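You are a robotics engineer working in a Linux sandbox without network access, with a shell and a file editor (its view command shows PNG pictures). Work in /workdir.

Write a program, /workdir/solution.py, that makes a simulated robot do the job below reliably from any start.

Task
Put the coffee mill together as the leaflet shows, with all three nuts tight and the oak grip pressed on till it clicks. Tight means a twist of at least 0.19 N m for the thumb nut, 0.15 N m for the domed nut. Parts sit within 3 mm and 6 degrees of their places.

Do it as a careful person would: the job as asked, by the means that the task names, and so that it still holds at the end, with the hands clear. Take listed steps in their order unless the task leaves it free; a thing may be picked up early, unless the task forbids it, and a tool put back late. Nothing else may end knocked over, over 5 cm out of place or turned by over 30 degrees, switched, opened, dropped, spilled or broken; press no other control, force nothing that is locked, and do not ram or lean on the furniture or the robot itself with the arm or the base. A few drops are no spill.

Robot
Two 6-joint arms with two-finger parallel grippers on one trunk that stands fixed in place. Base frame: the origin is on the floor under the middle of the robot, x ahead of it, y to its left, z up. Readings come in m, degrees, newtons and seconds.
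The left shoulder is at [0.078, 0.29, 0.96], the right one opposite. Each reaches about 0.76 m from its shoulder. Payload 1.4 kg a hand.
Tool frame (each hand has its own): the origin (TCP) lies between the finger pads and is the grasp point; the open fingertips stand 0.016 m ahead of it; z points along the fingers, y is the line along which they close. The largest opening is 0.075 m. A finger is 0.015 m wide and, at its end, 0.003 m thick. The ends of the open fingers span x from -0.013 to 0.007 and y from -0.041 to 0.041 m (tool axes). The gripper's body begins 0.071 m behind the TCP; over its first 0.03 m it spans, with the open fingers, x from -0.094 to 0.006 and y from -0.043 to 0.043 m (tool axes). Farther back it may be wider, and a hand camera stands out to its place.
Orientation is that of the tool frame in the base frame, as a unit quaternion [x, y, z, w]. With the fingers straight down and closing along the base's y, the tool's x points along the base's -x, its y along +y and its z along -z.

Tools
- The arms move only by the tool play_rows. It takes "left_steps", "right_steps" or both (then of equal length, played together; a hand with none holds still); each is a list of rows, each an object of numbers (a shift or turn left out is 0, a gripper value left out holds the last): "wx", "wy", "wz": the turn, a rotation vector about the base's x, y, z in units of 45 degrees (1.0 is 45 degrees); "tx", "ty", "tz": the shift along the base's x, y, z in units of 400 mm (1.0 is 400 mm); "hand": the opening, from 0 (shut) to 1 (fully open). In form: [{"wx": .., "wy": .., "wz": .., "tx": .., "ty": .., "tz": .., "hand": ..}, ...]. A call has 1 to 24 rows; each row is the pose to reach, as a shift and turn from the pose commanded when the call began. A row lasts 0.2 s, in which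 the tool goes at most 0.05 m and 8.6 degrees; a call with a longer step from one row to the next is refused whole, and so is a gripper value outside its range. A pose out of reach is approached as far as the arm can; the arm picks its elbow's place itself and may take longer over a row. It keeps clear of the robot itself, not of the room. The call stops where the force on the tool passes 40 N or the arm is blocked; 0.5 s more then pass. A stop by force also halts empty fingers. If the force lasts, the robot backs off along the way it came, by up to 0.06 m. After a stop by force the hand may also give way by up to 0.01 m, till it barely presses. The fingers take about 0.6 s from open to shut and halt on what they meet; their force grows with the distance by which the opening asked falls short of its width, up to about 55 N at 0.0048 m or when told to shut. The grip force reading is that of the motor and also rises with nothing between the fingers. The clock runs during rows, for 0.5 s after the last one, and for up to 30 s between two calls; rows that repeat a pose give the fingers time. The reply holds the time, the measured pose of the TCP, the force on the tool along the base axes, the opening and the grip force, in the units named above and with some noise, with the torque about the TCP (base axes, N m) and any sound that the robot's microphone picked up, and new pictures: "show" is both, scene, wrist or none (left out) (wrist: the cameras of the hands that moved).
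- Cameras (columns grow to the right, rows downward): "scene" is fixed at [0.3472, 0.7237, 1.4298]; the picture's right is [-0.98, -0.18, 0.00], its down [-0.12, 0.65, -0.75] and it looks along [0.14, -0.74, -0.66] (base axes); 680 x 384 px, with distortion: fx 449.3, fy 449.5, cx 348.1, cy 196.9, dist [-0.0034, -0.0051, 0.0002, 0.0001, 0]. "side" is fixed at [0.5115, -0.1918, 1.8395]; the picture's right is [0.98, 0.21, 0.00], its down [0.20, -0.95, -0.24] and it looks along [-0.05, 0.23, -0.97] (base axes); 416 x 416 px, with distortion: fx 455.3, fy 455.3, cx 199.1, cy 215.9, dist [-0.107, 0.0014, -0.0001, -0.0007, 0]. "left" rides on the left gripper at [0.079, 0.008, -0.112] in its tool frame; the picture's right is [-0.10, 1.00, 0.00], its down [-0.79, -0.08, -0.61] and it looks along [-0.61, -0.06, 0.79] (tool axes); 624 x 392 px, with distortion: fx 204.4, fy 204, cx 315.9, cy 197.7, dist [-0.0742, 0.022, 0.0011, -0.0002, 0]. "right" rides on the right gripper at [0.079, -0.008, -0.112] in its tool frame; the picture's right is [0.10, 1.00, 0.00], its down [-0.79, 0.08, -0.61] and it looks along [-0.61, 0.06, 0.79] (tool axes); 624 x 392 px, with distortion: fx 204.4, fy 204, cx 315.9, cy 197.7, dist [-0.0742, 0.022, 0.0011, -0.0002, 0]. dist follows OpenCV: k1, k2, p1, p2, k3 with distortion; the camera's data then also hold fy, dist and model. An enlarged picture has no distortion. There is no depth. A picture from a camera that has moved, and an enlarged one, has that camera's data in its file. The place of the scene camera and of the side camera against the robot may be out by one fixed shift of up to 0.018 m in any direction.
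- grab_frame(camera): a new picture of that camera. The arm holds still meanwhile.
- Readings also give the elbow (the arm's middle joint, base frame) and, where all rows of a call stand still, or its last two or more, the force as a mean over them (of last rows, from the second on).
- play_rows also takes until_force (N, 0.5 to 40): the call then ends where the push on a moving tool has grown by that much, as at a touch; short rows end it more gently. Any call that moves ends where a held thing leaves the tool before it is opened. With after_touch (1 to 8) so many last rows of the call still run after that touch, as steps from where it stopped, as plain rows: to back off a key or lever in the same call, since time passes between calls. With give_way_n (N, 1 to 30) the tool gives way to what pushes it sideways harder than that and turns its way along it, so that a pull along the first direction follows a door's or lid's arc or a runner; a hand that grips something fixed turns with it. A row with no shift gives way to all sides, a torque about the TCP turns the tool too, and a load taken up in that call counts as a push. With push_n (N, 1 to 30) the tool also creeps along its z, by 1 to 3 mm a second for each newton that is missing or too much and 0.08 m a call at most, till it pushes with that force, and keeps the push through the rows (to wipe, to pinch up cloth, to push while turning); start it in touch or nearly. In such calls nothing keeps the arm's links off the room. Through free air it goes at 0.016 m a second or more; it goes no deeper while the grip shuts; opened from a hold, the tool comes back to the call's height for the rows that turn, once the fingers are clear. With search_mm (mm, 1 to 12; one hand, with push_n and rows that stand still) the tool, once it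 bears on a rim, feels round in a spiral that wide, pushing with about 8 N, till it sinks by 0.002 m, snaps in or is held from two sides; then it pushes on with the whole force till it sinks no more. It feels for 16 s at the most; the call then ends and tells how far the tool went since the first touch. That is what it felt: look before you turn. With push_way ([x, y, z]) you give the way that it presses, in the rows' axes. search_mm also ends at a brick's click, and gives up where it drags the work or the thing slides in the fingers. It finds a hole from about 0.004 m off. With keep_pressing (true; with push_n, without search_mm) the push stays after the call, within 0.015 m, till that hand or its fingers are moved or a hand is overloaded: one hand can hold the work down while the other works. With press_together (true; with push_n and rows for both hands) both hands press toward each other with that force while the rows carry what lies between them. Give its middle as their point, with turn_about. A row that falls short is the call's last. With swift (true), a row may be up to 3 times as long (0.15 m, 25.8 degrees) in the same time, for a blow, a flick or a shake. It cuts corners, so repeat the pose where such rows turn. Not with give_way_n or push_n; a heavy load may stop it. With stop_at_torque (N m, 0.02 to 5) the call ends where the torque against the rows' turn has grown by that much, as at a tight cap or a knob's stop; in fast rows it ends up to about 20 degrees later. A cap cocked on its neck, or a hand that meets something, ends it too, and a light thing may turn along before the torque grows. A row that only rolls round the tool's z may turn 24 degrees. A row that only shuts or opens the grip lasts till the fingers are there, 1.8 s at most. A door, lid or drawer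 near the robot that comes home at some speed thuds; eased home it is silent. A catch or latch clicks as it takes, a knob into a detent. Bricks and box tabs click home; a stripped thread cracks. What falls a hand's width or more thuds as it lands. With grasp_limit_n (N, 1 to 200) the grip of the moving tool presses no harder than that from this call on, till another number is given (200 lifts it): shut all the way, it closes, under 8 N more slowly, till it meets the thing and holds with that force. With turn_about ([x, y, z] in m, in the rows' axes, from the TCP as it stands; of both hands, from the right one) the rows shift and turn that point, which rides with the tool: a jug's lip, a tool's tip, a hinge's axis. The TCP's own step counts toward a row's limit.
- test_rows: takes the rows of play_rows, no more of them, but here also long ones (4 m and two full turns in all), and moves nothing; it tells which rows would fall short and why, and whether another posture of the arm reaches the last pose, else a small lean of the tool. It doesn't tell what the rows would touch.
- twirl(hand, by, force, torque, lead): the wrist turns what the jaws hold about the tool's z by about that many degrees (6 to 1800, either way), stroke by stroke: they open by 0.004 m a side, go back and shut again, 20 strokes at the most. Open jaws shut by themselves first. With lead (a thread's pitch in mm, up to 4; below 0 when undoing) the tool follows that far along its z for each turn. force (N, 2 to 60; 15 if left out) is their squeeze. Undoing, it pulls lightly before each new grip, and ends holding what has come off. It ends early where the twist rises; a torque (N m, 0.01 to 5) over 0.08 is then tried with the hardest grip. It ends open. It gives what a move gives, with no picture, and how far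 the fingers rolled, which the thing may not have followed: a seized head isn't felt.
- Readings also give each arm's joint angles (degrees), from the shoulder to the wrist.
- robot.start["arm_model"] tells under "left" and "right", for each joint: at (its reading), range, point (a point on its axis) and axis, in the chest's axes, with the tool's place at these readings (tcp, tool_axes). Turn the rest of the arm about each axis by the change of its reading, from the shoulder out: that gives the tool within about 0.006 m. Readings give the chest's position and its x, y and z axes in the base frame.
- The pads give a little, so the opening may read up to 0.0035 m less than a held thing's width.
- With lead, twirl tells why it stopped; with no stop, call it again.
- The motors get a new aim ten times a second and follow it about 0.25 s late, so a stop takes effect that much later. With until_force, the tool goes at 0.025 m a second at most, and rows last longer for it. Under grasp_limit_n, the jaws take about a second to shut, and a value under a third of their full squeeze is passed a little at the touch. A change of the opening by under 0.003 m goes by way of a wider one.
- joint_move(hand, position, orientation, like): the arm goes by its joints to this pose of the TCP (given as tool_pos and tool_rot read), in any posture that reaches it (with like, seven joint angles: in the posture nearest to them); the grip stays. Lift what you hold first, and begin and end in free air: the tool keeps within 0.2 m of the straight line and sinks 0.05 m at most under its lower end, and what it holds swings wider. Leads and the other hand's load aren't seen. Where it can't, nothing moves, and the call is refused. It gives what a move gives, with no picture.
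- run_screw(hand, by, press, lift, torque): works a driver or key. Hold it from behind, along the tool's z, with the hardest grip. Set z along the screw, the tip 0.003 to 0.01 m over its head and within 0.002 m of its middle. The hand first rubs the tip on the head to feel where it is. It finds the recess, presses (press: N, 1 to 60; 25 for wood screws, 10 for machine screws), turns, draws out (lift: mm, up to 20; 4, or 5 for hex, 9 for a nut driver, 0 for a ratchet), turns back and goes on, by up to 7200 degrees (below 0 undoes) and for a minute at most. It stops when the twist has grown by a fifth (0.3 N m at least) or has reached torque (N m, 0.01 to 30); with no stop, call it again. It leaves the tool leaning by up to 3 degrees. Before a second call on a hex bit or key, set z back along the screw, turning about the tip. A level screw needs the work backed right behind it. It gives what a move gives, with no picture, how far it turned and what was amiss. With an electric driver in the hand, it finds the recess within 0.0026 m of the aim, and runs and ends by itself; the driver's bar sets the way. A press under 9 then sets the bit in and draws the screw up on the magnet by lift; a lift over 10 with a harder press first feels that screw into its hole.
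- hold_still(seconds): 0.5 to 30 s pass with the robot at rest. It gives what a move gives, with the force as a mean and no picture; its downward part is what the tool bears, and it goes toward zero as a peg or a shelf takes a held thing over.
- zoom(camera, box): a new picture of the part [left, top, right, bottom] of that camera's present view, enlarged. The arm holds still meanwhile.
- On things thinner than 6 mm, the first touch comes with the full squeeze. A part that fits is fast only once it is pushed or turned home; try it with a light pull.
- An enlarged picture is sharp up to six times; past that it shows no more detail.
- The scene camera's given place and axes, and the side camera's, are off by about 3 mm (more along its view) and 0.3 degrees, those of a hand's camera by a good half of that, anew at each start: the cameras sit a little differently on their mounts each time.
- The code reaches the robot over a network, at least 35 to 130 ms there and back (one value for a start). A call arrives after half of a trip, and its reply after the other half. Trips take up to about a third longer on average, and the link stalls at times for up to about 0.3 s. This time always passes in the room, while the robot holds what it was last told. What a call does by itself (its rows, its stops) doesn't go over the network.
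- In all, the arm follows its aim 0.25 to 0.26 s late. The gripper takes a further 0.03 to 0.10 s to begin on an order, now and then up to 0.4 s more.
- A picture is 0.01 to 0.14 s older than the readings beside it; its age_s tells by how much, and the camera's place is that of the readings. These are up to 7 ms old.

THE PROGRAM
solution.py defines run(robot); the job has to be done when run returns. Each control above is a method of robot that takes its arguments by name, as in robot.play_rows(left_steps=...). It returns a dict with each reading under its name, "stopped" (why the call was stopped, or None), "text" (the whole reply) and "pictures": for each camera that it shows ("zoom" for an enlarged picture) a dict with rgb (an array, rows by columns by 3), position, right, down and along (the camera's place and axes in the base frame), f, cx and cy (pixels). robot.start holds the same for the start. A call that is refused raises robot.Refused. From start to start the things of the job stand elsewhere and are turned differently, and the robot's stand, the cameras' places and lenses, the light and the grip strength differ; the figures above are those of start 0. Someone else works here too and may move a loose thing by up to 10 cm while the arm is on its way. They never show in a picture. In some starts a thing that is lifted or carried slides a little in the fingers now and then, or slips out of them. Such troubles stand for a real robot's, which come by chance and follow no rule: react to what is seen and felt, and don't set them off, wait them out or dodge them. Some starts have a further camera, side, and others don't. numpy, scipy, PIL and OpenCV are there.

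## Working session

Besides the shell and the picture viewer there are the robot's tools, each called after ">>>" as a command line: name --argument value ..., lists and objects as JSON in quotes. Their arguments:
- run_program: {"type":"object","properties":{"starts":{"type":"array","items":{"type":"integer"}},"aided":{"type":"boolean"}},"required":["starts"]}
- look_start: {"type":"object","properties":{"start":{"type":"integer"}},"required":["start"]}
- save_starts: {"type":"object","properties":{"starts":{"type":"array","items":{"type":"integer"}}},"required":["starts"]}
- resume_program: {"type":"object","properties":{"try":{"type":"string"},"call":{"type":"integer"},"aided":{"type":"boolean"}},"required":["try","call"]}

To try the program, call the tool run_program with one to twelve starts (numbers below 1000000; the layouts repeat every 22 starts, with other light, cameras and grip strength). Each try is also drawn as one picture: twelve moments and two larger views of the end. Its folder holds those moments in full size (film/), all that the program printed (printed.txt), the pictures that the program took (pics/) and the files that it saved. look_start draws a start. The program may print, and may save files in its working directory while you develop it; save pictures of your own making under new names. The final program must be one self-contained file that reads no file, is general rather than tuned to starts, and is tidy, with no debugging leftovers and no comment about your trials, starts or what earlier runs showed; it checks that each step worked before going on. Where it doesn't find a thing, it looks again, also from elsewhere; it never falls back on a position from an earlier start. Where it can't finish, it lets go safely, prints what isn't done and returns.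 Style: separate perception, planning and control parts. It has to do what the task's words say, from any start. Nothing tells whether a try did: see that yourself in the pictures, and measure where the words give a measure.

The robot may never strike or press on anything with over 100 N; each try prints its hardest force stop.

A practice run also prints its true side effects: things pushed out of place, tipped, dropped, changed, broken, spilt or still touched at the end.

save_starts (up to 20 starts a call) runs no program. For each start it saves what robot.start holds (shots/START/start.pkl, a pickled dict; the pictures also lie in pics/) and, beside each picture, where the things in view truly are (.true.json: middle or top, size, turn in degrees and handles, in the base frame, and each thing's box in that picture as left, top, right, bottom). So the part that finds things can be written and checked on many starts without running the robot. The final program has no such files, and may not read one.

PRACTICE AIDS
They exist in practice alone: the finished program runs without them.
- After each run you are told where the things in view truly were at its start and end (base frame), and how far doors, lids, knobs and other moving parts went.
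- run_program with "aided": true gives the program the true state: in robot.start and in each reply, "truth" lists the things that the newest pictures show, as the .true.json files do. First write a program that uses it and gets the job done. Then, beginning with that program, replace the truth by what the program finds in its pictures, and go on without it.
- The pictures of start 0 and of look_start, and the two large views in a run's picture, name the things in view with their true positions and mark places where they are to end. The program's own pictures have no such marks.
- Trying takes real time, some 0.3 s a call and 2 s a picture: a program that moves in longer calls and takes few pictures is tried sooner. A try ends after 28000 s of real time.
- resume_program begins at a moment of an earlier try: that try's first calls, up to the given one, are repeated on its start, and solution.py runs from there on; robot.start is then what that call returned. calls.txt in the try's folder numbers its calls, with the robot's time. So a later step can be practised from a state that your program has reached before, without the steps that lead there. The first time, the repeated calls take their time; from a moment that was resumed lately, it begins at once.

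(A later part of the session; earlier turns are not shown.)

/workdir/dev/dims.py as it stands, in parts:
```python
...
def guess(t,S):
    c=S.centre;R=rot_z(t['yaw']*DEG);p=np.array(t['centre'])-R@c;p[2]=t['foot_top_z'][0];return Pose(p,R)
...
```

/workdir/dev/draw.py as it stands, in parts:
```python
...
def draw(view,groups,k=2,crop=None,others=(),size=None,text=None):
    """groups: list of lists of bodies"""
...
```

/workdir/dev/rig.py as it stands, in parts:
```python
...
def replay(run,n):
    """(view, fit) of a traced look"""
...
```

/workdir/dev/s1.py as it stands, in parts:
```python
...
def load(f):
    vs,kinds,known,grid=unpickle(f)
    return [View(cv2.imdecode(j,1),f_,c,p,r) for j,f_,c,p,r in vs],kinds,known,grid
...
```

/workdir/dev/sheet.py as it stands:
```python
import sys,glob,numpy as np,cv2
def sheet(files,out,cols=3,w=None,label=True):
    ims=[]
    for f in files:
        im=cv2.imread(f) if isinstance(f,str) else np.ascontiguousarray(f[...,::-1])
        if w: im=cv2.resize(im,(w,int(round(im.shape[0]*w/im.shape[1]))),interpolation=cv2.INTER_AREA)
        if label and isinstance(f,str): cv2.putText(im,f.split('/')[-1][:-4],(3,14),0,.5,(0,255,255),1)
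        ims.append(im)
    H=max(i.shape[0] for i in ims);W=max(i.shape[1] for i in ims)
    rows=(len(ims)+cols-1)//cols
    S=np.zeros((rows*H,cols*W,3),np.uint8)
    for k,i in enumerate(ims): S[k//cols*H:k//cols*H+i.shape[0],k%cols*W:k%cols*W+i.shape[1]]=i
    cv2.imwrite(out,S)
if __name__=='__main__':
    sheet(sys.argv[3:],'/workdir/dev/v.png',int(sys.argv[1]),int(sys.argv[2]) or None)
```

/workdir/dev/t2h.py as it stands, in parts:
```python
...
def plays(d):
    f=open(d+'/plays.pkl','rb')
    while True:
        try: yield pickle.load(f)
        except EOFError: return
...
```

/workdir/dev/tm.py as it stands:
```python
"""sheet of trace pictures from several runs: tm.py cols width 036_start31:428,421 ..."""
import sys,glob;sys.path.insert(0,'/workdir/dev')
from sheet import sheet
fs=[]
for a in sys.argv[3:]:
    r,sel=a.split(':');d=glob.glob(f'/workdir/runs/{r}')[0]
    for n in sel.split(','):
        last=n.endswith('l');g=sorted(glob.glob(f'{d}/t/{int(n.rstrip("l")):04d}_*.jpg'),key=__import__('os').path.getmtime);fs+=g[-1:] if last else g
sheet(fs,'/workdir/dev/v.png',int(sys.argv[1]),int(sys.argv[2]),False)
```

```bash
cd /workdir; cat dev/s5.py dev/b1.py dev/lc.sh; cat dev/rig.py | head -70
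```

```text
"""s5.py k run/search.pkl ...: top k candidates, drawn in two views"""
from s1 import *
builtins.log=lambda *a:None
fs=[];K=int(sys.argv[1])
for f in sys.argv[2:]:
    views,kinds,known,grid=load('/workdir/runs/038_start%s/search_%s.pkl'%tuple(f.split('/')));F=Seeker(views,grid,Stub(top_of('/workdir/runs/038_start%s/x'%f.split('/')[0])));F.find_all(kinds,known)
    C=[]
    for t in sorted(F.all,key=lambda t:-F.trust(t)):
        if all(min(norm(o.pose.step_to(l)*[1,1,1,.02,.02,.02]) for l in t.kind.alike(t.pose))>.003 for o in C): C.append(t)
    print(f,[(t.centre.round(3).tolist(),round(F.trust(t),2),round(t.pose.tilt/DEG)) for t in C[:5]])
    for t in C[:K]:
        V=best_views(views,t,known,2)
        for v in (V*2)[:2]:
            h=int(max(t.shape.radius*1.4,.035)*v.scale(t.centre))
            im=draw(v,[[t]],1,others=known,text='')[...,::-1];x,y=v.project(t.centre).astype(int)
            im=cv2.resize(np.pad(im,((h,h),(h,h),(0,0)))[y:y+2*h,x:x+2*h],(240,240),interpolation=cv2.INTER_CUBIC);cv2.putText(im,'%s %.2f t%d'%(f,t.merit,t.pose.tilt/DEG),(3,14),0,.5,(0,255,255),1)
            fs.append(f'/tmp/s{len(fs)}.png');cv2.imwrite(fs[-1],im)
if fs: sheet(fs,'/workdir/dev/v.png',6,240,False)
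"""benchmark of the seeker on the drop test's searches"""
from s1 import *
import re,ast
def cases(pat='038'):
    out=[]
    for d in sorted(glob.glob(f'/workdir/runs/{pat}_*')):
        L=open(d+'/log.txt').read().split('\n')
        for i,l in enumerate(L):
            if ' SEARCH ' in l:
                n=int(l.split()[0]);nx=next((m for m in L[i+1:] if ' TRUE ' in m or ' MOVE ' in m or ' SHIFT' in m or 'TROUBLE' in m),'')
                if ' TRUE ' not in nx: continue
                kind=re.search(r"SEARCH \['([a-z ]*)'",l).group(1)
                T=[ast.literal_eval(m[m.index('('):]) for m in L[L.index(nx,i):L.index(nx,i)+2] if ' TRUE ' in m and kind.split()[0] in m.split('(')[0]+'burr']
                if T and T[0][0]>=n-70: out.append((f'{d}/search_{n}.pkl',kind,np.array(T[0][1]['centre']),T[0][1]['tilt'],int(re.search(r'\] (\d+) \[',l).group(1)),l))
    return out
if __name__=='__main__':
    C=cases();seen=set()
    for f,kind,c,tilt,rounds,l in C:
        m=re.search(r"array\(\[([^]]*)\]\), ([0-9.]*), (\d+)\)",l)
        key=(f.split('/')[-2],kind,tuple(c))
        if key in seen: continue
        seen.add(key)
        p=m and np.array(m.group(1).split(','),float)
        if not m or norm(p-c)>.014 or min(abs(int(m.group(3))-tilt),abs(180-int(m.group(3))-tilt) if kind in('spacer','thumb nut','spring','collar','grind wheel') else 999)>6:
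            print(f[23:-4].replace('search_',''),kind,c,tilt,'|',m and (p,m.group(2),m.group(3)))
    print(len(C),len(seen))
#!/bin/bash
# lc.sh run from to: compact log of a drop case
awk -v a=$2 -v b=${3:-99999} '$1+0>=a && $1+0<=b' /workdir/runs/$1*/log.txt | grep "SEARCH\|TRUE\|TROUBLE\|SHIFT\|MOVE\|grip:\|DROP\|RESULT\|STOP\|SLIP${4:+\|$4}" | sed "s/'size': [^]]*], //; s/, 'foot_top.*//; s/array//g; s/  */ /g; s/\[ /[/g; s/ \]/]/g; s/SEARCH \[[^]]*\] \[[^]]*\]/SEARCH/; s/short.*open/open/; s/ is not where it was/ lost/; s/'centre': //; s/[(){}']//g; s/TRUE [a-z ]*/TRUE /" | cut -c1-125
"""runs the job with debug hooks, checkpoints and (optionally) truth for the first detection"""
import sys;sys.path[:0]=['/workdir/dev','/workdir/src']
import dbg,builtins,os,pickle,time,traceback
from j_job import *
import truth
from load import true_bodies
class Counted:
    def __init__(s,robot,n=0): s.r=robot;s.n=n;s.start=robot.start;s.Refused=robot.Refused;dbg.S.robot=s
    def __getattr__(s,k):
        f=getattr(s.r,k)
        def call(**kw):
            if time.time()-T0>LIMIT[1]: log('WALL');raise KeyboardInterrupt
            s.n+=1;r=f(**kw)
            if k=='play_rows':
                with open('plays.pkl','ab') as o: pickle.dump((s.n,kw,{a:b for a,b in r.items() if a!='pictures'}),o)
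            return r
        return call
REG={k:v for k,v in globals().items() if isinstance(v,(Shape,Kind))};REG.update({f'F{k}':v for k,v in FINGERS.items()});REG.update({'shape '+k.name:k.shape for k in KINDS})
REG.update({f'seat{i}':s for i,s in enumerate(SEATS)})
REG['chest']=CHEST.shape;Shape.limbs=();Shape.wires=np.zeros((0,7))
IDS={id(v):k for k,v in REG.items()}
class P(pickle.Pickler):
    def persistent_id(s,o):
        return 'robot' if isinstance(o,Counted) else IDS.get(id(o))
def checkpoint(job):
    n=dbg.S.robot.n
    with open(f'state_{n}.pkl','wb') as f: P(f).dump(job)
    done=18-len(job.steps);log('CHECKPOINT',n,'done',done,'cpu %.0f wall %.0f'%(time.process_time(),time.time()-T0))
    SAME.append(done)
    if done>=STOP[0] or SAME.count(done)>LIMIT[0]: raise KeyboardInterrupt
STOP=[99];SAME=[];LIMIT=[6,80*60];T0=time.time()
builtins.checkpoint=checkpoint
def unpickle(path,robot=None):
    class U(pickle.Unpickler):
        def persistent_load(s,k): return robot if k=='robot' else REG[k]
    return U(open(path,'rb')).load()
def restore(robot,folder,n): return unpickle(f'/workdir/runs/{folder}/state_{n}.pkl',Counted(robot,n))
def keep_survey(shots):
    raw=[(c.arm.side,q,[(v.rgb,v.f,v.centre) for v in vs]) for c,q,vs in shots]
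    pickle.dump(dict(start=dbg.S.robot.start,raw=raw),open('survey.pkl','wb'))
def true_things(shots):
    keep_survey(shots)
    B=true_bodies(truth.things(int(os.getcwd().split('start')[-1])))
    s=[b for b in B if b.kind is SPINDLE][0]
    return B+[Thing(RACK,upright([*s.pose.p[:2],TABLE],s.pose.yaw)@Pose([.05,0,0]))]
def compare(things):
    B=true_bodies(truth.things(int(os.getcwd().split('start')[-1])));bad=[]
    for b in B:
        t=min([t for t in things if t.kind is b.kind],key=lambda t:norm(t.centre-b.centre),default=None)
        if t is None or norm(t.centre-b.centre)>.01 or (b.kind.turns<3 and abs(wrap(t.pose.yaw-b.pose.yaw,2*np.pi/b.kind.turns))>.1): bad.append((b.kind.name,t and t.centre,b.centre))
    log('FOUND',len(things),'min merit',min(t.merit for t in things),'BAD',bad)
builtins.compare=compare
def keep_views(views,kinds,known,grid):
    with open(f'search_{dbg.S.robot.n}.pkl','wb') as f: P(f).dump(([(cv2.imencode('.jpg',v.rgb,[1,97])[1],v.f,v.centre,v.pose,v.riders) for v in views],kinds,known,grid))
builtins.keep_views=keep_views
builtins.true_things=true_things;builtins.keep_survey=keep_survey
def go(robot,resume=None,stop=99,then=None):
    job=restore(robot,*resume) if resume else Job(Counted(robot));STOP[0]=stop
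    try:
        (then or Job.run)(job)
    except KeyboardInterrupt: pass
    except Exception:
        t=traceback.format_exc();log(t);print(t.strip().split("\n")[-1])
def replay(run,n):
    """(view, fit) of a traced look"""
    import glob
    d=glob.glob(f'/workdir/runs/{run}*')[0];out=[]
    for f in sorted(glob.glob(f'{d}/t/{n:04d}_*.pkl'),key=os.path.getmtime):
        png,f_,c,pose,riders,fit=unpickle(f);rgb=cv2.imdecode(png,1)
        out.append((View(rgb,f_,c,pose,riders),fit))
```

```bash
cd /workdir; sed -n 135,256p src/c_parts.py; cat dev/s1.py | head -30; dev/py b1.py | cut -c1-170
```

```text
    def unrest(self, pose):
        """The angle by which a pose differs from resting."""
        return norm(pose.step_to(self.settled(pose))[3:])

    def upset(self, pose):
        """Whether a part in this pose is off its foot."""
        return min(like.tilt for like in self.alike(pose)) > 5 * DEG


class Thing(Body):
    """A part at a pose. Its merit tells how surely it was recognised."""

    def __init__(self, kind, pose):
        super().__init__(kind.shape, pose)
        self.kind, self.merit = kind, 1.0


ALONG, ACROSS = (0, 180), (90, 270)
MILD = range(-20, 31, 10)
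ON_EDGE, ON_HEAD = rot_y(90 * DEG), rot_x(np.pi)
BOX = Kind("box", box_shape(), [
    grasp for azimuth in range(0, 360, 90) for k in (-1, 1)
    for grasp in pinches(rot_z(azimuth * DEG) @ [-3, 43.5 * k, 77], 43, [azimuth], range(-10, 41, 10))], 1, 200)
DRAWER = Kind("drawer", drawer_shape(), (
    pinches((0, -0.2, 27), 14.6, ALONG, MILD) + pinches((0, 113, 22), 7, ALONG, MILD, cost=0.5)
    + pinches((41.2, 45, 22), 7, ACROSS, MILD, cost=0.2) + pinches((-41.2, 45, 22), 7, ACROSS, MILD, cost=0.2)), 1, 200)
RACK = Kind("rack", Shape().block((-74, 74), (-26.5, 26.5), (0, 22), 1, 0.5, 0.7)
            .circle(8, 22, 0.5, (-50, 0)).circle(8, 22, 0.5).circle(8, 22, 0.5, (50, 0)), turns=2)
RACK_HOLES = [Pose(np.array([x, 0, 7]) * MM) for x in (-50, 0, 50)]
RING = Kind("ring burr", ring_shape(), [grasp for azimuth in range(0, 180, 15) for grasp in pinches(
    (0, 0, 12), 47, [azimuth], MILD, cost=0.5 * np.cos(azimuth * DEG) ** 8)]
    + pinches((0, 0, 10), 47, range(0, 180, 15), (40, 50), rough=True), 2, 35,
    poises=[ON_EDGE @ rot_z(a * DEG) for a in (-42, 0, 42)], middles=[(0, 0, 10)])
SPINDLE = Kind("spindle", spindle_shape(), pinches((0, 0, 97), 12, range(0, 90, 15), range(-30, 61, 10)), 4, 200,
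               middles=[(0, 0, z) for z in (50, 70, 95)])
SPACER = Kind("spacer", tube(7.45, 3.3, 42.2, 0.5),
              pinches((0, 0, 20), 15) + pinches((0, 0, 29), 15, leans=(54, 57, 60), rough=True)
              + pinches((-2, 0, 35), 15, leans=(62, 64), cost=0.5, rough=True), count=2, reversible=True, middles=[(0, 0, 21)])
HOPPER = Kind("hopper", Shape().turned([(25.8, 0, 0.5), (28.9, 0, 0.5), (28.9, 10.7, 0.5), (43.05, 41, 1), (39.72, 41, 1),
                                        (21.4, 10.6, 0.7), (25.8, 9, 0), (25.8, 0, 0)]),
              pinches((0, 34.8, 28.6), 4.5, ALONG, range(-30, 41, 10), slant=-28)
              + [Grasp(Pose(R=ON_HEAD) @ grasp.tool, grasp.width, rough=True) for grasp in pinches((0, 0, -9), 57.8, leans=(44, 50, 55))],
              squeeze=200, poises=[rot_y(a * DEG) for a in (71, 84)])
BRIDGE = Kind("bridge", Shape().block((-66, 66), (-12, 12), (0, 11.9), 1, 0.3, 0.7)
              .turned([(6.35, 11.9, 0), (10.55, 11.9, 0.7), (10.55, 16, 1), (6.35, 16, 1), (6.35, 11.9, 0)])
              .circle(3.6, 11.9, 1, (STUDS[0], 0)).circle(3.6, 11.9, 1, (STUDS[1], 0))
              .circle(3.6, 0, 1, (STUDS[0], 0)).circle(3.6, 0, 1, (STUDS[1], 0)).circle(6.35, 0),
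              [grasp for x in (0, -18, 18, -40) for grasp in pinches((x, 0, 2.5), 24, cost=(x / 35) ** 2)], 2, 200,
              poises=[ON_EDGE], middles=[(x, 0, 6) for x in (-45, -22, 22, 45)])
NUT = Kind("thumb nut", tube(11.95, 3.35, 12.05, 1.15), flat_pinches(3, 24.5), count=2, reversible=True, poises=[ON_EDGE], middles=[(0, 0, 6)])
SPRING = Kind("spring", Shape().turned([(7.4, 0, 0), (8.3, 0.4, 0.5), (8.68, 1.3, 0), (8.68, 14.7, 0), (8.3, 15.6, 0), (7.4, 16, 0),
                                        (6.6, 15.6, 0.3), (6.2, 14.7, 0), (6.2, 1.3, 0), (7.4, 0, 0)], outline=1),
              pinches((0, 0, 7), 18), squeeze=15, reversible=True, middles=[(0, 0, 8)])
WHEEL = Kind("grind wheel", tube(20.47, 6.46, 12.1, 0.85), flat_pinches(3, 41), reversible=True, poises=[ON_EDGE], middles=[(0, 0, 6)])
COLLAR = Kind("collar", tube(13.07, 6.47, 10.1, 0.5), flat_pinches(2.5, 26), reversible=True, poises=[ON_EDGE], middles=[(0, 0, 5)])
CRANK = Kind("crank", Shape().block((-11.1, 97), (-9.5, 9.5), (0, 11.5), 1, 0.3, 0.7)
             .frame((-4, 4), (-4, 4), 11.5, 1, 1.5).frame((-4, 4), (-4, 4), 0, 1, 1.5)
             .turned([(4, 11.5, 0.3), (4, 33, 0), (2.65, 34.7, 1), (0, 34.7, 0)], (PIN, 0), 1),
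             [grasp for x in (15, 35, 60) for grasp in pinches((x, 0, 2.5), 19, ALONG, cost=((x - 30) / 35) ** 2)], 1, 200,
             poises=[ON_EDGE, ON_EDGE.T], middles=[(x, 0, 6) for x in (10, 40, 65)])
DOME = Kind("domed nut", Shape().turned([(0, 0, 0), (12.4, 0.3, 0.5), (12.4, 13.5, 0.5), (11.1, 15, 0.7), (10.6, 17, 0), (9.2, 19.8, 0),
                                         (5.6, 22.1, 0), (3, 23, 0), (0, 23.4, 0)], outline=1), pinches((0, 0, 3), 24.8), middles=[(0, 0, 8)])
GRIP = Kind("oak grip", Shape().turned([(0, 0, 0), (10.57, 0, 0.7), (12.18, 8.3, 0), (13.5, 16.6, 0), (13.42, 24, 0.7), (13.3, 29.8, 0),
                                        (10.98, 35.15, 0.7), (0, 36.4, 0)], outline=1), pinches((0, 0, 14), 26.6), squeeze=200,
            middles=[(0, 0, 20)])
KINDS = (BOX, DRAWER, RACK, HOPPER, BRIDGE, CRANK, RING, WHEEL, SPINDLE, GRIP, NUT, COLLAR, DOME, SPRING, SPACER)
KIT = [kind for kind in KINDS for _ in range(kind.count)]

# Colours as tints: the logarithms of red to green, of blue to green and of green.
COLOURS = {BOX: (0.30, -0.20, 4.1), DRAWER: (0.18, -0.25, 4.7), RACK: (0.2, -0.3, 4.9), HOPPER: (0.34, -0.37, 4.1),
           BRIDGE: (0.02, 0.01, 4.1), CRANK: (0, 0, 4.2), RING: (-0.04, -0.05, 4.4), WHEEL: (0.02, 0.01, 4.1),
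           SPINDLE: (0.06, -0.10, 4.7), GRIP: (0.27, -0.37, 4.6), NUT: (0.19, -0.68, 4.55), COLLAR: (0.02, -0.04, 5.2),
           DOME: (-0.02, -0.03, 4.8), SPRING: (0.01, -0.02, 4.85), SPACER: (0.12, -0.6, 4.4)}

# Points on the brass plate and the brass knob, which tell the front from the back.
BRASS = (0.2, -0.6, 4.55)
FRONTS = {BOX: np.array([*product(range(-22, 23, 4), [-66], (71, 78))]) * MM,
          DRAWER: np.array([(8.8 * np.sin(a), y, 22 + 8.8 * np.cos(a)) for a in (-0.8, -0.4, 0, 0.4, 0.8) for y in (-18, -21, -24)]) * MM}
BUSH = np.array([8.6 * heading(a) for a in np.arange(0, 360, 20) * DEG]) * MM

SPACER.may_lie(ON_EDGE, (0, 0, 24), 15)
SPINDLE.may_lie(rot_y(94.5 * DEG), (0, 0, 100), 12)
SPRING.may_lie(ON_EDGE, (0, 0, 10), 18)
GRIP.may_lie(ON_EDGE, (0, 0, 21), 27)
DOME.may_lie(ON_EDGE, (0, 0, 10), 24.8)

# Where a fingertip can hook over the heavy parts to draw them over the table.
HOLDS = {BRIDGE: [(x, 0, 11.9) for x in (-42, -24, 24, 42)], CRANK: [(x, 0, 11.5) for x in (10, 35, 60)]}

SPINDLE_TOP, STUD_PAIR = with_square(Shape()), Shape()
for stud in STUDS:
    STUD_PAIR.turned([(3, LID, 0), (3, STUD_TIP, 0), (0, STUD_TIP, 0)], (stud, 0))
DRAWER_PUSHES = pinches((0, -33, 14), 0, ALONG, range(-20, 41, 10))


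class Seat:
    """Where a part belongs in the box's frame (mm).

    Its foot comes down from over everything, finds an opening at each gate, and is let go at rest."""

    def __init__(self, kind, place, gates=(), over=0, rest=None, play=0.6, twist=0.0):
        self.kind, self.pose = kind, Pose(np.array(place) * MM)
        self.gates, self.over = np.array(gates) * MM, max((over, *gates)) * MM
        self.rest, self.play, self.twist = (rest or place[2]) * MM, play * MM, twist


SHOULDER, SQUARE, SPINDLE_TIP = 184.5, 194, 206.8
SEATS = (
    Seat(DRAWER, (0, -65, LEDGE)),
    Seat(RING, (0, 0, POCKET), [LID], play=0.7),
    Seat(SPINDLE, (0, 0, 61.8), [POCKET], over=98.3),
    *(Seat(SPACER, (x, 0, LID), [STUD_TIP]) for x in STUDS),
    Seat(HOPPER, (0, 0, LID), [98.3], over=SPINDLE_TIP, play=1.0),
    Seat(BRIDGE, (0, 0, 129.6), [SHOULDER, STUD_TIP], over=SPINDLE_TIP),
    *(Seat(NUT, (x, 0, 141.5), [STUD_TIP], rest=147, twist=0.29) for x in STUDS),
    Seat(SPRING, (0, 0, 145.5), [SHOULDER], over=SPINDLE_TIP),
    Seat(WHEEL, (0, 0, 161.5), [SHOULDER], over=SPINDLE_TIP),
    Seat(COLLAR, (0, 0, 173.5), [SHOULDER], over=SPINDLE_TIP),
    Seat(CRANK, (0, 0, SHOULDER), [SPINDLE_TIP, SQUARE]),
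    Seat(DOME, (0, 0, 196), [SPINDLE_TIP], rest=201, twist=0.28),
    Seat(GRIP, (PIN, 0, 196), [219], rest=203),
)
from rig import *
from draw import draw
from sheet import sheet
import glob
def load(f):
    vs,kinds,known,grid=unpickle(f)
    return [View(cv2.imdecode(j,1),f_,c,p,r) for j,f_,c,p,r in vs],kinds,known,grid
def top_of(f):
    return unpickle(sorted(glob.glob(os.path.dirname(f)+'/state_*.pkl'))[0]).scene.top
class Stub:
    def __init__(s,top): s.top=top
    doubts=lambda s,t:0
    vacancies=lambda s,k:[]
if __name__=='__main__':
  fs=[]
  for f in sys.argv[1:]:
    f='/workdir/runs/'+f;views,kinds,known,grid=load(f);t=time.process_time()
    F=Seeker(views,grid,Stub(top_of(f)));found=F.find_all(kinds,known)
    print(f[14:],len(views),[k.name for k in kinds],[(t.kind.name,t.centre,round(t.merit,2),round(getattr(t,'novel',0),2),round(t.pose.tilt/DEG)) for t in found],'cpu %.1f'%(time.process_time()-t))
    for t in found:
        for v in best_views(views,t,known,2):
            h=int(max(t.shape.radius*1.4,.035)*v.scale(t.centre))
            im=draw(v,[[t]],1,others=known,text='')[...,::-1];x,y=v.project(t.centre).astype(int)
            im=cv2.resize(np.pad(im,((h,h),(h,h),(0,0)))[y:y+2*h,x:x+2*h],(260,260),interpolation=cv2.INTER_CUBIC);cv2.putText(im,'%s %.2f'%(f[23:-4].replace('search_',''),t.merit),(3,14),0,.5,(0,255,255),1)
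            fs.append(f'/tmp/s{len(fs)}.png');cv2.imwrite(fs[-1],im)
  if fs: sheet(fs,'/workdir/dev/v.png',6,260,False)
45/485 spring [0.41 0.25 0.75] 0 | (array([0.4 , 0.25, 0.75]), '0.83', '12')
45/545 oak grip [0.48 0.23 0.76] 162 | (array([0.48, 0.23, 0.76]), '0.63', '6')
46/120 spacer [0.35 0.02 0.76] 114 | (array([0.35, 0.02, 0.75]), '0.7', '95')
46/414 spring [0.45 0.35 0.75] 180 | (array([0.45, 0.36, 0.75]), '0.58', '11')
46/450 spring [0.6  0.1  0.75] 180 | None
46/509 spring [0.61 0.02 0.75] 180 | None
46/633 spring [0.59 0.14 0.75] 180 | (array([0.59, 0.14, 0.75]), '0.72', '8')
46/671 spring [0.6  0.02 0.75] 180 | None
46/794 spring [0.49 0.14 0.75] 180 | None
46/998 hopper [0.39 0.52 0.77] 71 | (array([0.4 , 0.53, 0.77]), '0.5', '54')
46/1064 thumb nut [ 0.44 -0.11  0.75] 0 | (array([ 0.37, -0.23,  0.74]), '0.81', '1')
46/1109 spindle [ 0.48 -0.04  0.81] 0 | None
47/115 grind wheel [0.43 0.02 0.75] 0 | None
47/350 thumb nut [0.59 0.29 0.75] 0 | (array([0.38, 0.23, 0.83]), '0.67', '20')
47/411 spindle [0.71 0.23 0.75] 94 | (array([0.81, 0.32, 0.81]), '0.71', '2')
47/581 crank [ 0.42 -0.03  0.76] 0 | (array([ 0.42, -0.03,  0.73]), '0.56', '178')
47/685 crank [0.48 0.11 0.76] 0 | (array([0.48, 0.11, 0.73]), '0.71', '172')
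49/148 spring [0.46 0.13 0.75] 0 | (array([0.46, 0.13, 0.75]), '0.82', '7')
49/286 thumb nut [ 0.49 -0.05  0.75] 0 | (array([ 0.45, -0.01,  0.74]), '0.76', '5')
49/488 domed nut [0.29 0.09 0.75] 90 | (array([0.29, 0.09, 0.75]), '0.72', '7')
49/517 domed nut [0.29 0.09 0.75] 90 | (array([0.29, 0.09, 0.74]), '0.65', '173')
49/652 drawer [0.5  0.1  0.77] 12 | (array([0.49, 0.09, 0.76]), '0.44', '166')
50/235 thumb nut [0.34 0.02 0.75] 0 | (array([0.27, 0.04, 0.74]), '0.8', '5')
50/282 spindle [0.4  0.22 0.87] 55 | None
50/423 crank [ 0.39 -0.03  0.76] 0 | (array([ 0.39, -0.03,  0.72]), '0.79', '178')
50/772 ring burr [0.43 0.23 0.84] 0 | None
52/44 crank [0.32 0.09 0.76] 0 | (array([0.32, 0.09, 0.73]), '0.69', '180')
52/236 domed nut [ 0.66 -0.13  0.75] 0 | None
52/949 grind wheel [ 0.68 -0.06  0.75] 0 | (array([0.34, 0.09, 0.76]), '0.86', '133')
56/55 oak grip [0.43 0.39 0.76] 0 | None
56/86 thumb nut [ 0.53 -0.11  0.75] 0 | (array([0.45, 0.02, 0.74]), '0.8', '2')
56/134 spindle [ 0.79 -0.22  0.75] 95 | None
57/81 domed nut [ 0.52 -0.13  0.75] 0 | None
57/306 domed nut [0.43 0.   0.75] 0 | (array([0.43, 0.  , 0.75]), '0.71', '14')
57/546 spacer [0.71 0.09 0.76] 0 | (array([0.47, 0.04, 0.74]), '0.65', '87')
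57/979 thumb nut [0.57 0.14 0.75] 0 | (array([0.34, 0.02, 0.83]), '0.77', '3')
59/67 oak grip [0.62 0.07 0.76] 0 | None
59/146 crank [ 0.51 -0.04  0.76] 0 | (array([ 0.51, -0.03,  0.73]), '0.69', '176')
59/893 thumb nut [0.38 0.14 0.83] 0 | None
62/81 domed nut [ 0.41 -0.22  0.75] 0 | None
62/160 grind wheel [ 0.41 -0.01  0.9 ] 1 | (array([ 0.44, -0.01,  0.75]), '0.61', '2')
62/211 drawer [0.4  0.42 0.76] 0 | (array([0.38, 0.35, 0.78]), '0.68', '24')
64/66 domed nut [ 0.5  -0.21  0.75] 0 | None
64/148 drawer [0.27 0.3  0.76] 0 | (array([0.29, 0.28, 0.76]), '0.79', '1')
65/128 collar [ 0.39 -0.11  0.79] 0 | (array([ 0.85, -0.36,  0.76]), '0.57', '77')
65/312 bridge [ 0.37 -0.12  0.78] 154 | None
65/424 bridge [ 0.36 -0.13  0.77] 159 | (array([ 0.36, -0.13,  0.77]), '0.4', '175')
65/537 bridge [ 0.37 -0.13  0.77] 160 | (array([ 0.36, -0.13,  0.78]), '0.48', '119')
65/565 bridge [ 0.37 -0.13  0.77] 159 | (array([ 0.36, -0.13,  0.78]), '0.34', '174')
65/714 spring [ 0.37 -0.22  0.75] 90 | (array([ 0.37, -0.21,  0.75]), '0.75', '8')
65/1072 domed nut [ 0.7  -0.42  0.75] 0 | (array([0.87, 0.2 , 0.75]), '0.64', '97')
262 142
```

```bash
cd /workdir; awk '$1+0>=326 && $1+0<=400' runs/038_start49/log.txt | cut -c1-230 | head -60
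```

```text
326   travel: t532 short [0. 0. 0. 0. 0. 0.] F [-0. -2. -0.] open 74.9  
330   travel: t534 short [0. 0. 0. 0. 0. 0.] F [ 0.  1. -0.] open 74.9  
333    novel [0.5  0.14 0.75] [(-0.07, 0), (0.46, 95), (0.48, 94), (0.51, 93), (-0.1, 180), (0.47, 92)]
333    novel [ 0.69 -0.06  0.75] [(0.28, 0), (0.9, 45), (0.32, 94), (0.83, 133), (0.25, 180), (0.87, 138)]
333    novel [0.8  0.52 0.75] [(0.18, 0), (0.7, 62), (0.26, 94), (0.66, 115), (0.18, 180), (0.65, 114)]
333 SEARCH ['spindle'] [0.49 0.18 0.42 0.19] 4 [('spindle', array([0.54, 0.12, 0.75]), 0.74, 94)]
333   TRUE burr spindle (333, {'centre': [0.54, 0.12, 0.75], 'size': [0.029, 0.028, 0.145], 'yaw': 61.0, 'tilt': 95, 'foot_top_z': [0.729, 0.771]})
333 SHIFT spindle 11.67 left  [0.48 0.15 0.76] [0.24 0.15 0.76] lean 0.26 tilt 94.50
334   travel: t545 short [0. 0. 0. 0. 0. 0.] F [ 0. -1.  0.] open 74.9  
335   travel: t549 short [0. 0. 0. 0. 0. 0.] F [-1.  2.  0.] open 23.4  
336   see spindle q0.81 n133 d [10.4 -5.2  5.   2.7 -2.6  0.4]
336   colour 1.64
336 TROUBLE the spindle has moved 
336 CHECKPOINT 336 done 1 cpu 150 wall 1021
336 SHIFT spindle 12.45 left  [0.49 0.15 0.76] [0.24 0.15 0.76] lean 20.00 tilt 94.50
337   travel: t552 short [0. 0. 0. 0. 0. 0.] F [ 2. -1. -0.] open 23.4  
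338   see spindle q0.30 n143 d [ 1.1  0.6  0.1  0.5 -2.7 -4.6]
338   colour 1.72
339   see spindle q0.32 n105 d [ 4.2 -6.5 -1.4  0.1 -0.1 14.3]
339   colour 4.22
339 TROUBLE the spindle is not where it was 
339 CHECKPOINT 339 done 1 cpu 152 wall 1028
340   STOP: t557 short [-44.5   9.3 -21.2   8.2   5.7 -14.3] F [-1.  0. -1.] open 74.9  
340   travel: t557 short [0. 0. 0. 0. 0. 0.] F [-1.  0. -1.] open 74.9  
341   travel: t559 short [0. 0. 0. 0. 0. 0.] F [ 1.  0. -0.] open 74.9  
345   travel: t560 short [0. 0. 0. 0. 0. 0.] F [-3.  0. -2.] open 74.9  
349   travel: t564 short [0. 0. 0. 0. 0. 0.] F [ 2. -0.  1.] open 74.9  
353   travel: t567 short [0. 0. 0. 0. 0. 0.] F [0. 1. 2.] open 74.9  
354   travel: t570 short [0. 0. 0. 0. 0. 0.] F [-0. -1. -0.] open 74.9  
357    novel [0.5  0.14 0.75] [(0.07, 0), (0.34, 49), (0.45, 94), (0.48, 91), (0.07, 180), (0.42, 101)]
357    novel [0.82 0.44 0.75] [(0.37, 0), (0.5, 106), (0.5, 94), (0.5, 113), (0.33, 180), (0.5, 116)]
357    novel [ 0.69 -0.07  0.75] [(0.22, 0), (0.54, 44), (0.28, 94), (0.5, 136), (0.21, 180), (0.52, 137)]
357 SEARCH ['spindle'] [0.55 0.11 0.55 0.11] 4 [('spindle', array([0.54, 0.12, 0.75]), 0.75, 94)]
357   TRUE burr spindle (357, {'centre': [0.541, 0.122, 0.75], 'size': [0.029, 0.028, 0.145], 'yaw': 62.0, 'tilt': 94, 'foot_top_z': [0.73, 0.769]})
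357 SHIFT spindle 11.70 left  [0.48 0.15 0.76] [0.24 0.15 0.76] lean 0.26 tilt 94.50
358   travel: t580 short [0. 0. 0. 0. 0. 0.] F [ 0. -1.  0.] open 74.9  
359   travel: t584 short [0. 0. 0. 0. 0. 0.] F [-4.  2. -0.] open 22.7  
360   see spindle q0.33 n126 d [ 1.2 -4.5  1.   1.   4.7  4. ]
360   colour 1.65
361   see spindle q0.82 n117 d [14.2 -5.6  3.  -6.2  1.2  0.5]
361   colour 2.33
361 TROUBLE the spindle has moved 
361 CHECKPOINT 361 done 1 cpu 159 wall 1086
361 SHIFT spindle 13.04 left  [0.49 0.15 0.76] [0.27 0.16 0.76] lean 20.00 tilt 94.50
362   travel: t588 short [0. 0. 0. 0. 0. 0.] F [ 0. -0.  0.] open 22.7  
363   see spindle q0.33 n140 d [ 0.9 -4.4 -0.5 -0.1  0.1 -3.3]
363   colour 1.46
364   see spindle q0.33 n129 d [-9.7  3.1 -0.8  0.1  1.7 -5.4]
364   colour 1.53
364 TROUBLE the spindle is not where it was 
364 CHECKPOINT 364 done 1 cpu 161 wall 1097
365   travel: t594 short [0. 0. 0. 0. 0. 0.] F [1. 1. 0.] open 74.9  
369   travel: t596 short [0. 0. 0. 0. 0. 0.] F [-2.  0. -2.] open 74.9  
373   travel: t599 short [0. 0. 0. 0. 0. 0.] F [1. 0. 0.] open 74.9  
377   travel: t602 short [0. 0. 0. 0. 0. 0.] F [ 0.  0. -0.] open 74.9  
378   travel: t606 short [0. 0. 0. 0. 0. 0.] F [-1. -1.  0.] open 74.9  
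381    novel [0.5  0.14 0.75] [(0.08, 0), (0.33, 52), (0.45, 94), (0.49, 91), (0.08, 180), (0.42, 104)]
381    novel [0.83 0.44 0.75] [(0.37, 0), (0.5, 65), (0.5, 94), (0.5, 98), (0.32, 180), (0.5, 117)]
381    novel [ 0.69 -0.07  0.75] [(0.22, 0), (0.56, 45), (0.28, 94), (0.51, 139), (0.21, 180), (0.52, 138)]
381 SEARCH ['spindle'] [0.56 0.11 0.56 0.11] 4 [('spindle', array([0.54, 0.12, 0.75]), 0.72, 94)]
```

```bash
cd /workdir; dev/py s5.py 0 49/488 65/714 45/545 47/581 50/423 46/120 49/652 57/546 62/211 46/998 2>&1 | cut -c1-260
```

```text
49/488 [([0.292, 0.09, 0.752], np.float64(0.73), 7), ([0.291, 0.088, 0.742], np.float64(0.71), 166), ([0.292, 0.089, 0.751], np.float64(0.7), 2), ([0.294, 0.093, 0.748], np.float64(0.69), 90), ([0.29, 0.09, 0.752], np.float64(0.69), 95)]
65/714 [([0.371, -0.215, 0.745], np.float64(0.74), 3), ([0.371, -0.215, 0.747], np.float64(0.74), 4), ([0.372, -0.214, 0.749], np.float64(0.68), 92), ([0.374, -0.214, 0.748], np.float64(0.67), 97), ([0.231, -0.225, 0.76], np.float64(0.44), 138)]
45/545 [([0.484, 0.227, 0.768], np.float64(0.64), 1), ([0.484, 0.228, 0.764], np.float64(0.64), 7), ([0.484, 0.226, 0.773], np.float64(0.6), 171), ([0.484, 0.227, 0.771], np.float64(0.59), 178), ([0.484, 0.227, 0.77], np.float64(0.53), 12)]
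47/581 []
50/423 []
46/120 [([0.353, 0.016, 0.747], np.float64(0.75), 99), ([0.654, -0.162, 0.771], np.float64(0.73), 136), ([0.353, 0.015, 0.746], np.float64(0.69), 90), ([0.353, 0.012, 0.763], np.float64(0.53), 4), ([0.349, 0.023, 0.762], np.float64(0.5), 0)]
49/652 []
57/546 [([0.474, 0.042, 0.744], np.float64(0.63), 85), ([0.474, 0.042, 0.741], np.float64(0.59), 93), ([0.47, 0.048, 0.762], np.float64(0.43), 4), ([0.345, 0.181, 0.787], np.float64(0.27), 159), ([0.344, 0.179, 0.783], np.float64(0.25), 27)]
62/211 []
46/998 []
```

```bash
cd /workdir; python dev/tm.py 2 620 038_start49:336,338,361,363
```

```text
(no output)
```

View /workdir/dev/v.png

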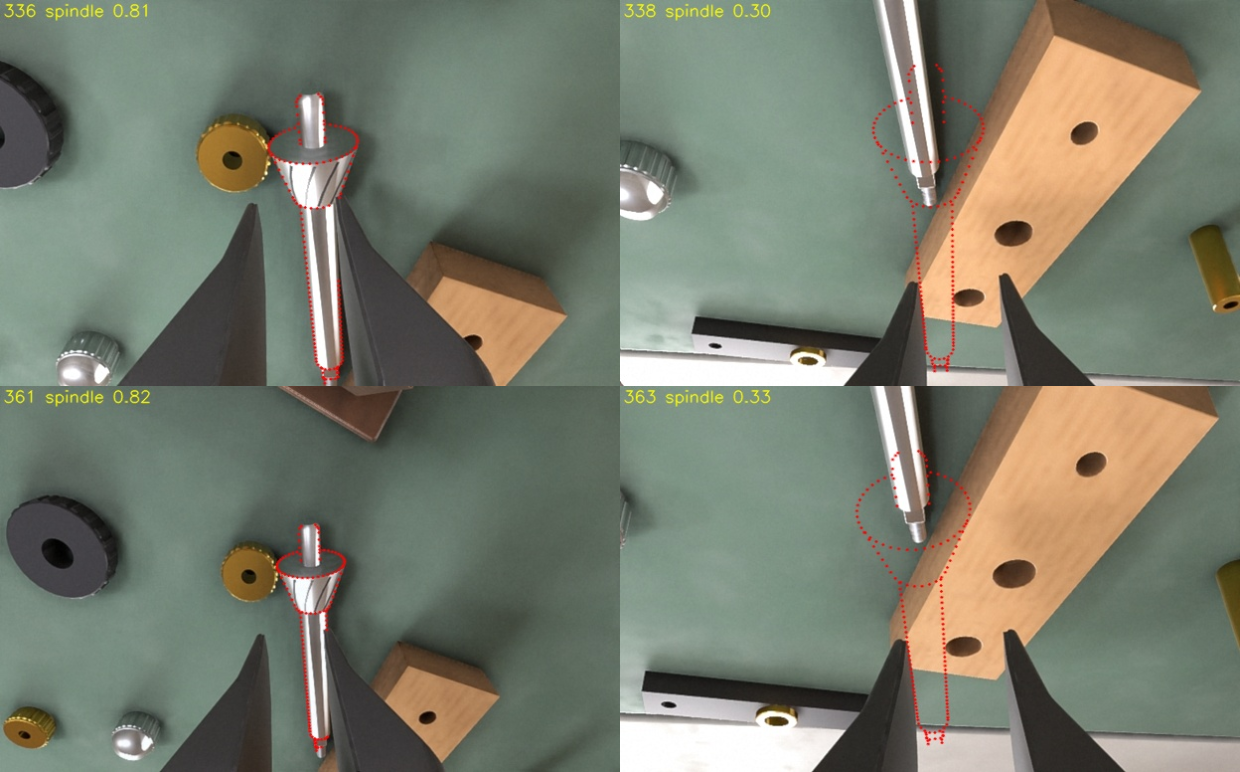

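```bash
cd /workdir; cat > dev/t1.py <<'E'
from rig import *
from draw import draw
from sheet import sheet
fs=[]
for n in (336,338):
    v,fit=replay('038_start49',n)[0]
    print(n,v.pose.p,v.pose.R[:,2],v.f,v.centre,fit.guess.p,fit.guess.R[:,2],fit.pose.p)
    im=draw(v,[fit.bodies,[o for o in fit.others if o is not CHEST]],1,text='')[...,::-1];fs.append(f'/tmp/s{n}.png');cv2.imwrite(fs[-1],im)
sheet(fs,'/workdir/dev/v.png',2,620,False)
f=open('/workdir/runs/038_start49/plays.pkl','rb')
while 1:
    try:n,kw,r=pickle.load(f)
    except EOFError:break
    if n in(335,337): print(n,r['text'][:700])
E
dev/py t1.py; sed -n 100,194p src/a_base.py
```

```text
336 [0.45 0.17 0.91] [ 0.48 -0.33 -0.81] 491.0 [295.9 263.7] [0.48 0.15 0.76] [ 0.88 -0.47 -0.07] [0.49 0.15 0.76]
338 [0.44 0.18 0.88] [ 0.71 -0.42 -0.56] 506.0 [338.3 344.5] [0.49 0.15 0.76] [ 0.89 -0.46 -0.05] [0.49 0.15 0.76]
335 t: 548.9
left_tool_pos: [0.5163, 0.1162, 0.7961]
left_tool_rot: [0.256, 0.966, 0.002, 0.032]
left_force: [-1.4, 1.6, 0.5]
left_ft_torque: [-0.01, -0.02, -0.02]
left_opening: 0.0234
left_grip_force: 0.0
left_joint angles: [22.8, 70.1, 0.0, 36.2, 70.1, 90.7, -6.8]
left_elbow: [0.3069, 0.1958, 1.05]
right_tool_pos: [0.266, -0.4449, 1.0707]
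right_tool_rot: [0.298, 0.946, -0.041, 0.125]
right_force: [0.0, -0.5, 1.1]
right_ft_torque: [0.0, 0.01, 0.0]
right_opening: 0.0749
right_grip_force: 0.2
right_joint angles: [-35.0, -5.1, 0.0, 87.6, 82.3, 90.2, -0.1]
right_elbow: [0.0569, -0.2979, 1.2232]
left joints allow a turn about the tool's z of: [110.0, -130.0]
chest position: [-0.0, -0.0, 0.9601]
ches
337 t: 551.8
left_tool_pos: [0.5394, 0.1159, 0.8095]
left_tool_rot: [0.242, 0.948, -0.032, 0.205]
left_force: [1.7, -0.9, -0.2]
left_ft_torque: [-0.02, 0.0, -0.02]
left_opening: 0.0234
left_grip_force: 0.2
left_joint angles: [21.4, 48.8, 0.0, 75.2, 32.0, 89.2, -7.1]
left_elbow: [0.2639, 0.2199, 1.134]
right_tool_pos: [0.2658, -0.4449, 1.0707]
right_tool_rot: [0.298, 0.946, -0.041, 0.125]
right_force: [-0.4, -0.3, 1.9]
right_ft_torque: [-0.02, 0.01, -0.02]
right_opening: 0.0749
right_grip_force: 0.1
right_joint angles: [-35.0, -5.1, 0.0, 87.7, 82.3, 90.2, -0.1]
right_elbow: [0.0569, -0.2979, 1.2232]
left joints allow a turn about the tool's z of: [110.0, -130.0]
chest position: [-0.0, -0.0, 0.960

    def nudged(self, step):
        """Shifted by step[:3] and turned about its own origin by step[3:]."""
        return Pose(self.p + step[:3], rot_exp(step[3:]) @ self.R)

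    def step_to(self, other):
        return np.r_[other.p - self.p, rot_log(other.R @ self.R.T)]

    @property
    def yaw(self):
        return float(np.arctan2(self.R[1, 0] - self.R[0, 1], self.R[0, 0] + self.R[1, 1]))

    @property
    def tilt(self):
        return float(np.arccos(np.clip(self.R[2, 2], -1, 1)))


def upright(p, yaw=0.0):
    return Pose(p, rot_z(yaw))


def tool_turn(azimuth, lean=0.0):
    """Fingers down, their tips leaning towards the azimuth, closing level and across it."""
    return rot_z(azimuth) @ rot_y(np.pi - lean)


class Kinematics:
    """One arm. Joints: azimuth, shoulder, elbow, wrist pitch, wrist swing, roll (radians)."""

    SHOULDER, UPPER, WRIST = 0.02, 0.264, 0.074
    FORE = np.array([-0.06, 0.0, 0.245])
    TOOL = np.array([0.044, 0.0, 0.1662])

    def __init__(self, side, start):
        model = start["arm_model"][side]
        self.side = side
        self.sign = -1.0 if side == "left" else 1.0
        self.base = np.array([*model["point"][0][:2], round(start["chest position"][2], 3)])
        ends = np.array([self.from_reading(q) for q in np.array(model["range"]).T])
        self.low, self.high = ends.min(0), ends.max(0)

    def from_reading(self, q):
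        s = self.sign
        return np.array([s * q[0], q[1], q[3], q[4], s * (q[5] - 90), s * q[6]]) * DEG

    def chain(self, q):
        """The tool's pose, and a point on each joint's axis with its direction."""
        turn = rot_z(q[0])
        shoulder = self.base + turn[:, 0] * self.SHOULDER
        elbow = shoulder + turn @ rot_y(q[1])[:, 2] * self.UPPER
        pitch = elbow + turn @ rot_y(q[1] + q[2]) @ self.FORE
        link = turn @ rot_y(q[1] + q[2] + q[3])
        wrist = pitch + link[:, 2] * self.WRIST
        R = link @ rot_x(q[4]) @ rot_z(q[5])
        points = np.array([self.base, shoulder, elbow, pitch, wrist, wrist])
        axes = np.array([UP, turn[:, 1], turn[:, 1], turn[:, 1], link[:, 0], R[:, 2]])
        return Pose(wrist + R @ self.TOOL, R), points, axes

    def forward(self, q):
        return self.chain(q)[0]

    def jacobian(self, q):
        pose, points, axes = self.chain(q)
        return np.hstack([np.cross(axes, pose.p - points), axes]).T

    def inverse(self, pose):
        """Joint angles with the elbow up, or None where the arm is too short."""
        wrist = pose.p - pose.R @ self.TOOL - self.base
        azimuth = np.arctan2(wrist[1], wrist[0])
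        M = rot_z(-azimuth) @ pose.R
        swing = -np.arcsin(np.clip(M[1, 2], -1, 1))
        pitch = np.arctan2(M[0, 2], M[2, 2]) % (2 * np.pi)
        roll = np.arctan2(M[1, 0], M[1, 1])
        out = np.hypot(wrist[0], wrist[1]) - self.SHOULDER - self.WRIST * np.sin(pitch)
        up = wrist[2] - self.WRIST * np.cos(pitch)
        fore = np.hypot(self.FORE[0], self.FORE[2])
        cos = (out ** 2 + up ** 2 - self.UPPER ** 2 - fore ** 2) / (2 * self.UPPER * fore)
        if abs(cos) > 1:
            return None
        bend = np.arccos(cos)
        shoulder = np.arctan2(out, up) - np.arctan2(fore * np.sin(bend), self.UPPER + fore * cos)
        elbow = bend - np.arctan2(self.FORE[0], self.FORE[2])
        return np.array([azimuth, shoulder, elbow, pitch - shoulder - elbow, swing, roll])

    def joints(self, reply):
        """Joint angles, refined by the finer readings of the tool and the elbow."""
        q = self.from_reading(reply[self.side + "_joint angles"])
        tool = Pose(reply[self.side + "_tool_pos"], Rotation.from_quat(reply[self.side + "_tool_rot"]).as_matrix())
        pose, points, axes = self.chain(q)
        J = self.jacobian(q)
        elbow = np.cross(axes, points[2] - points).T * [1, 1, 0, 0, 0, 0]
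        A = np.vstack([J[:3] / 1e-4, J[3:] / 1e-3, elbow / 1.5e-4, np.eye(6) / 6e-4])
        gap = pose.step_to(tool)
        b = np.r_[gap[:3] / 1e-4, gap[3:] / 1e-3, (reply[self.side + "_elbow"] - points[2]) / 1.5e-4, np.zeros(6)]
        return q + np.linalg.lstsq(A, b, rcond=None)[0]
```

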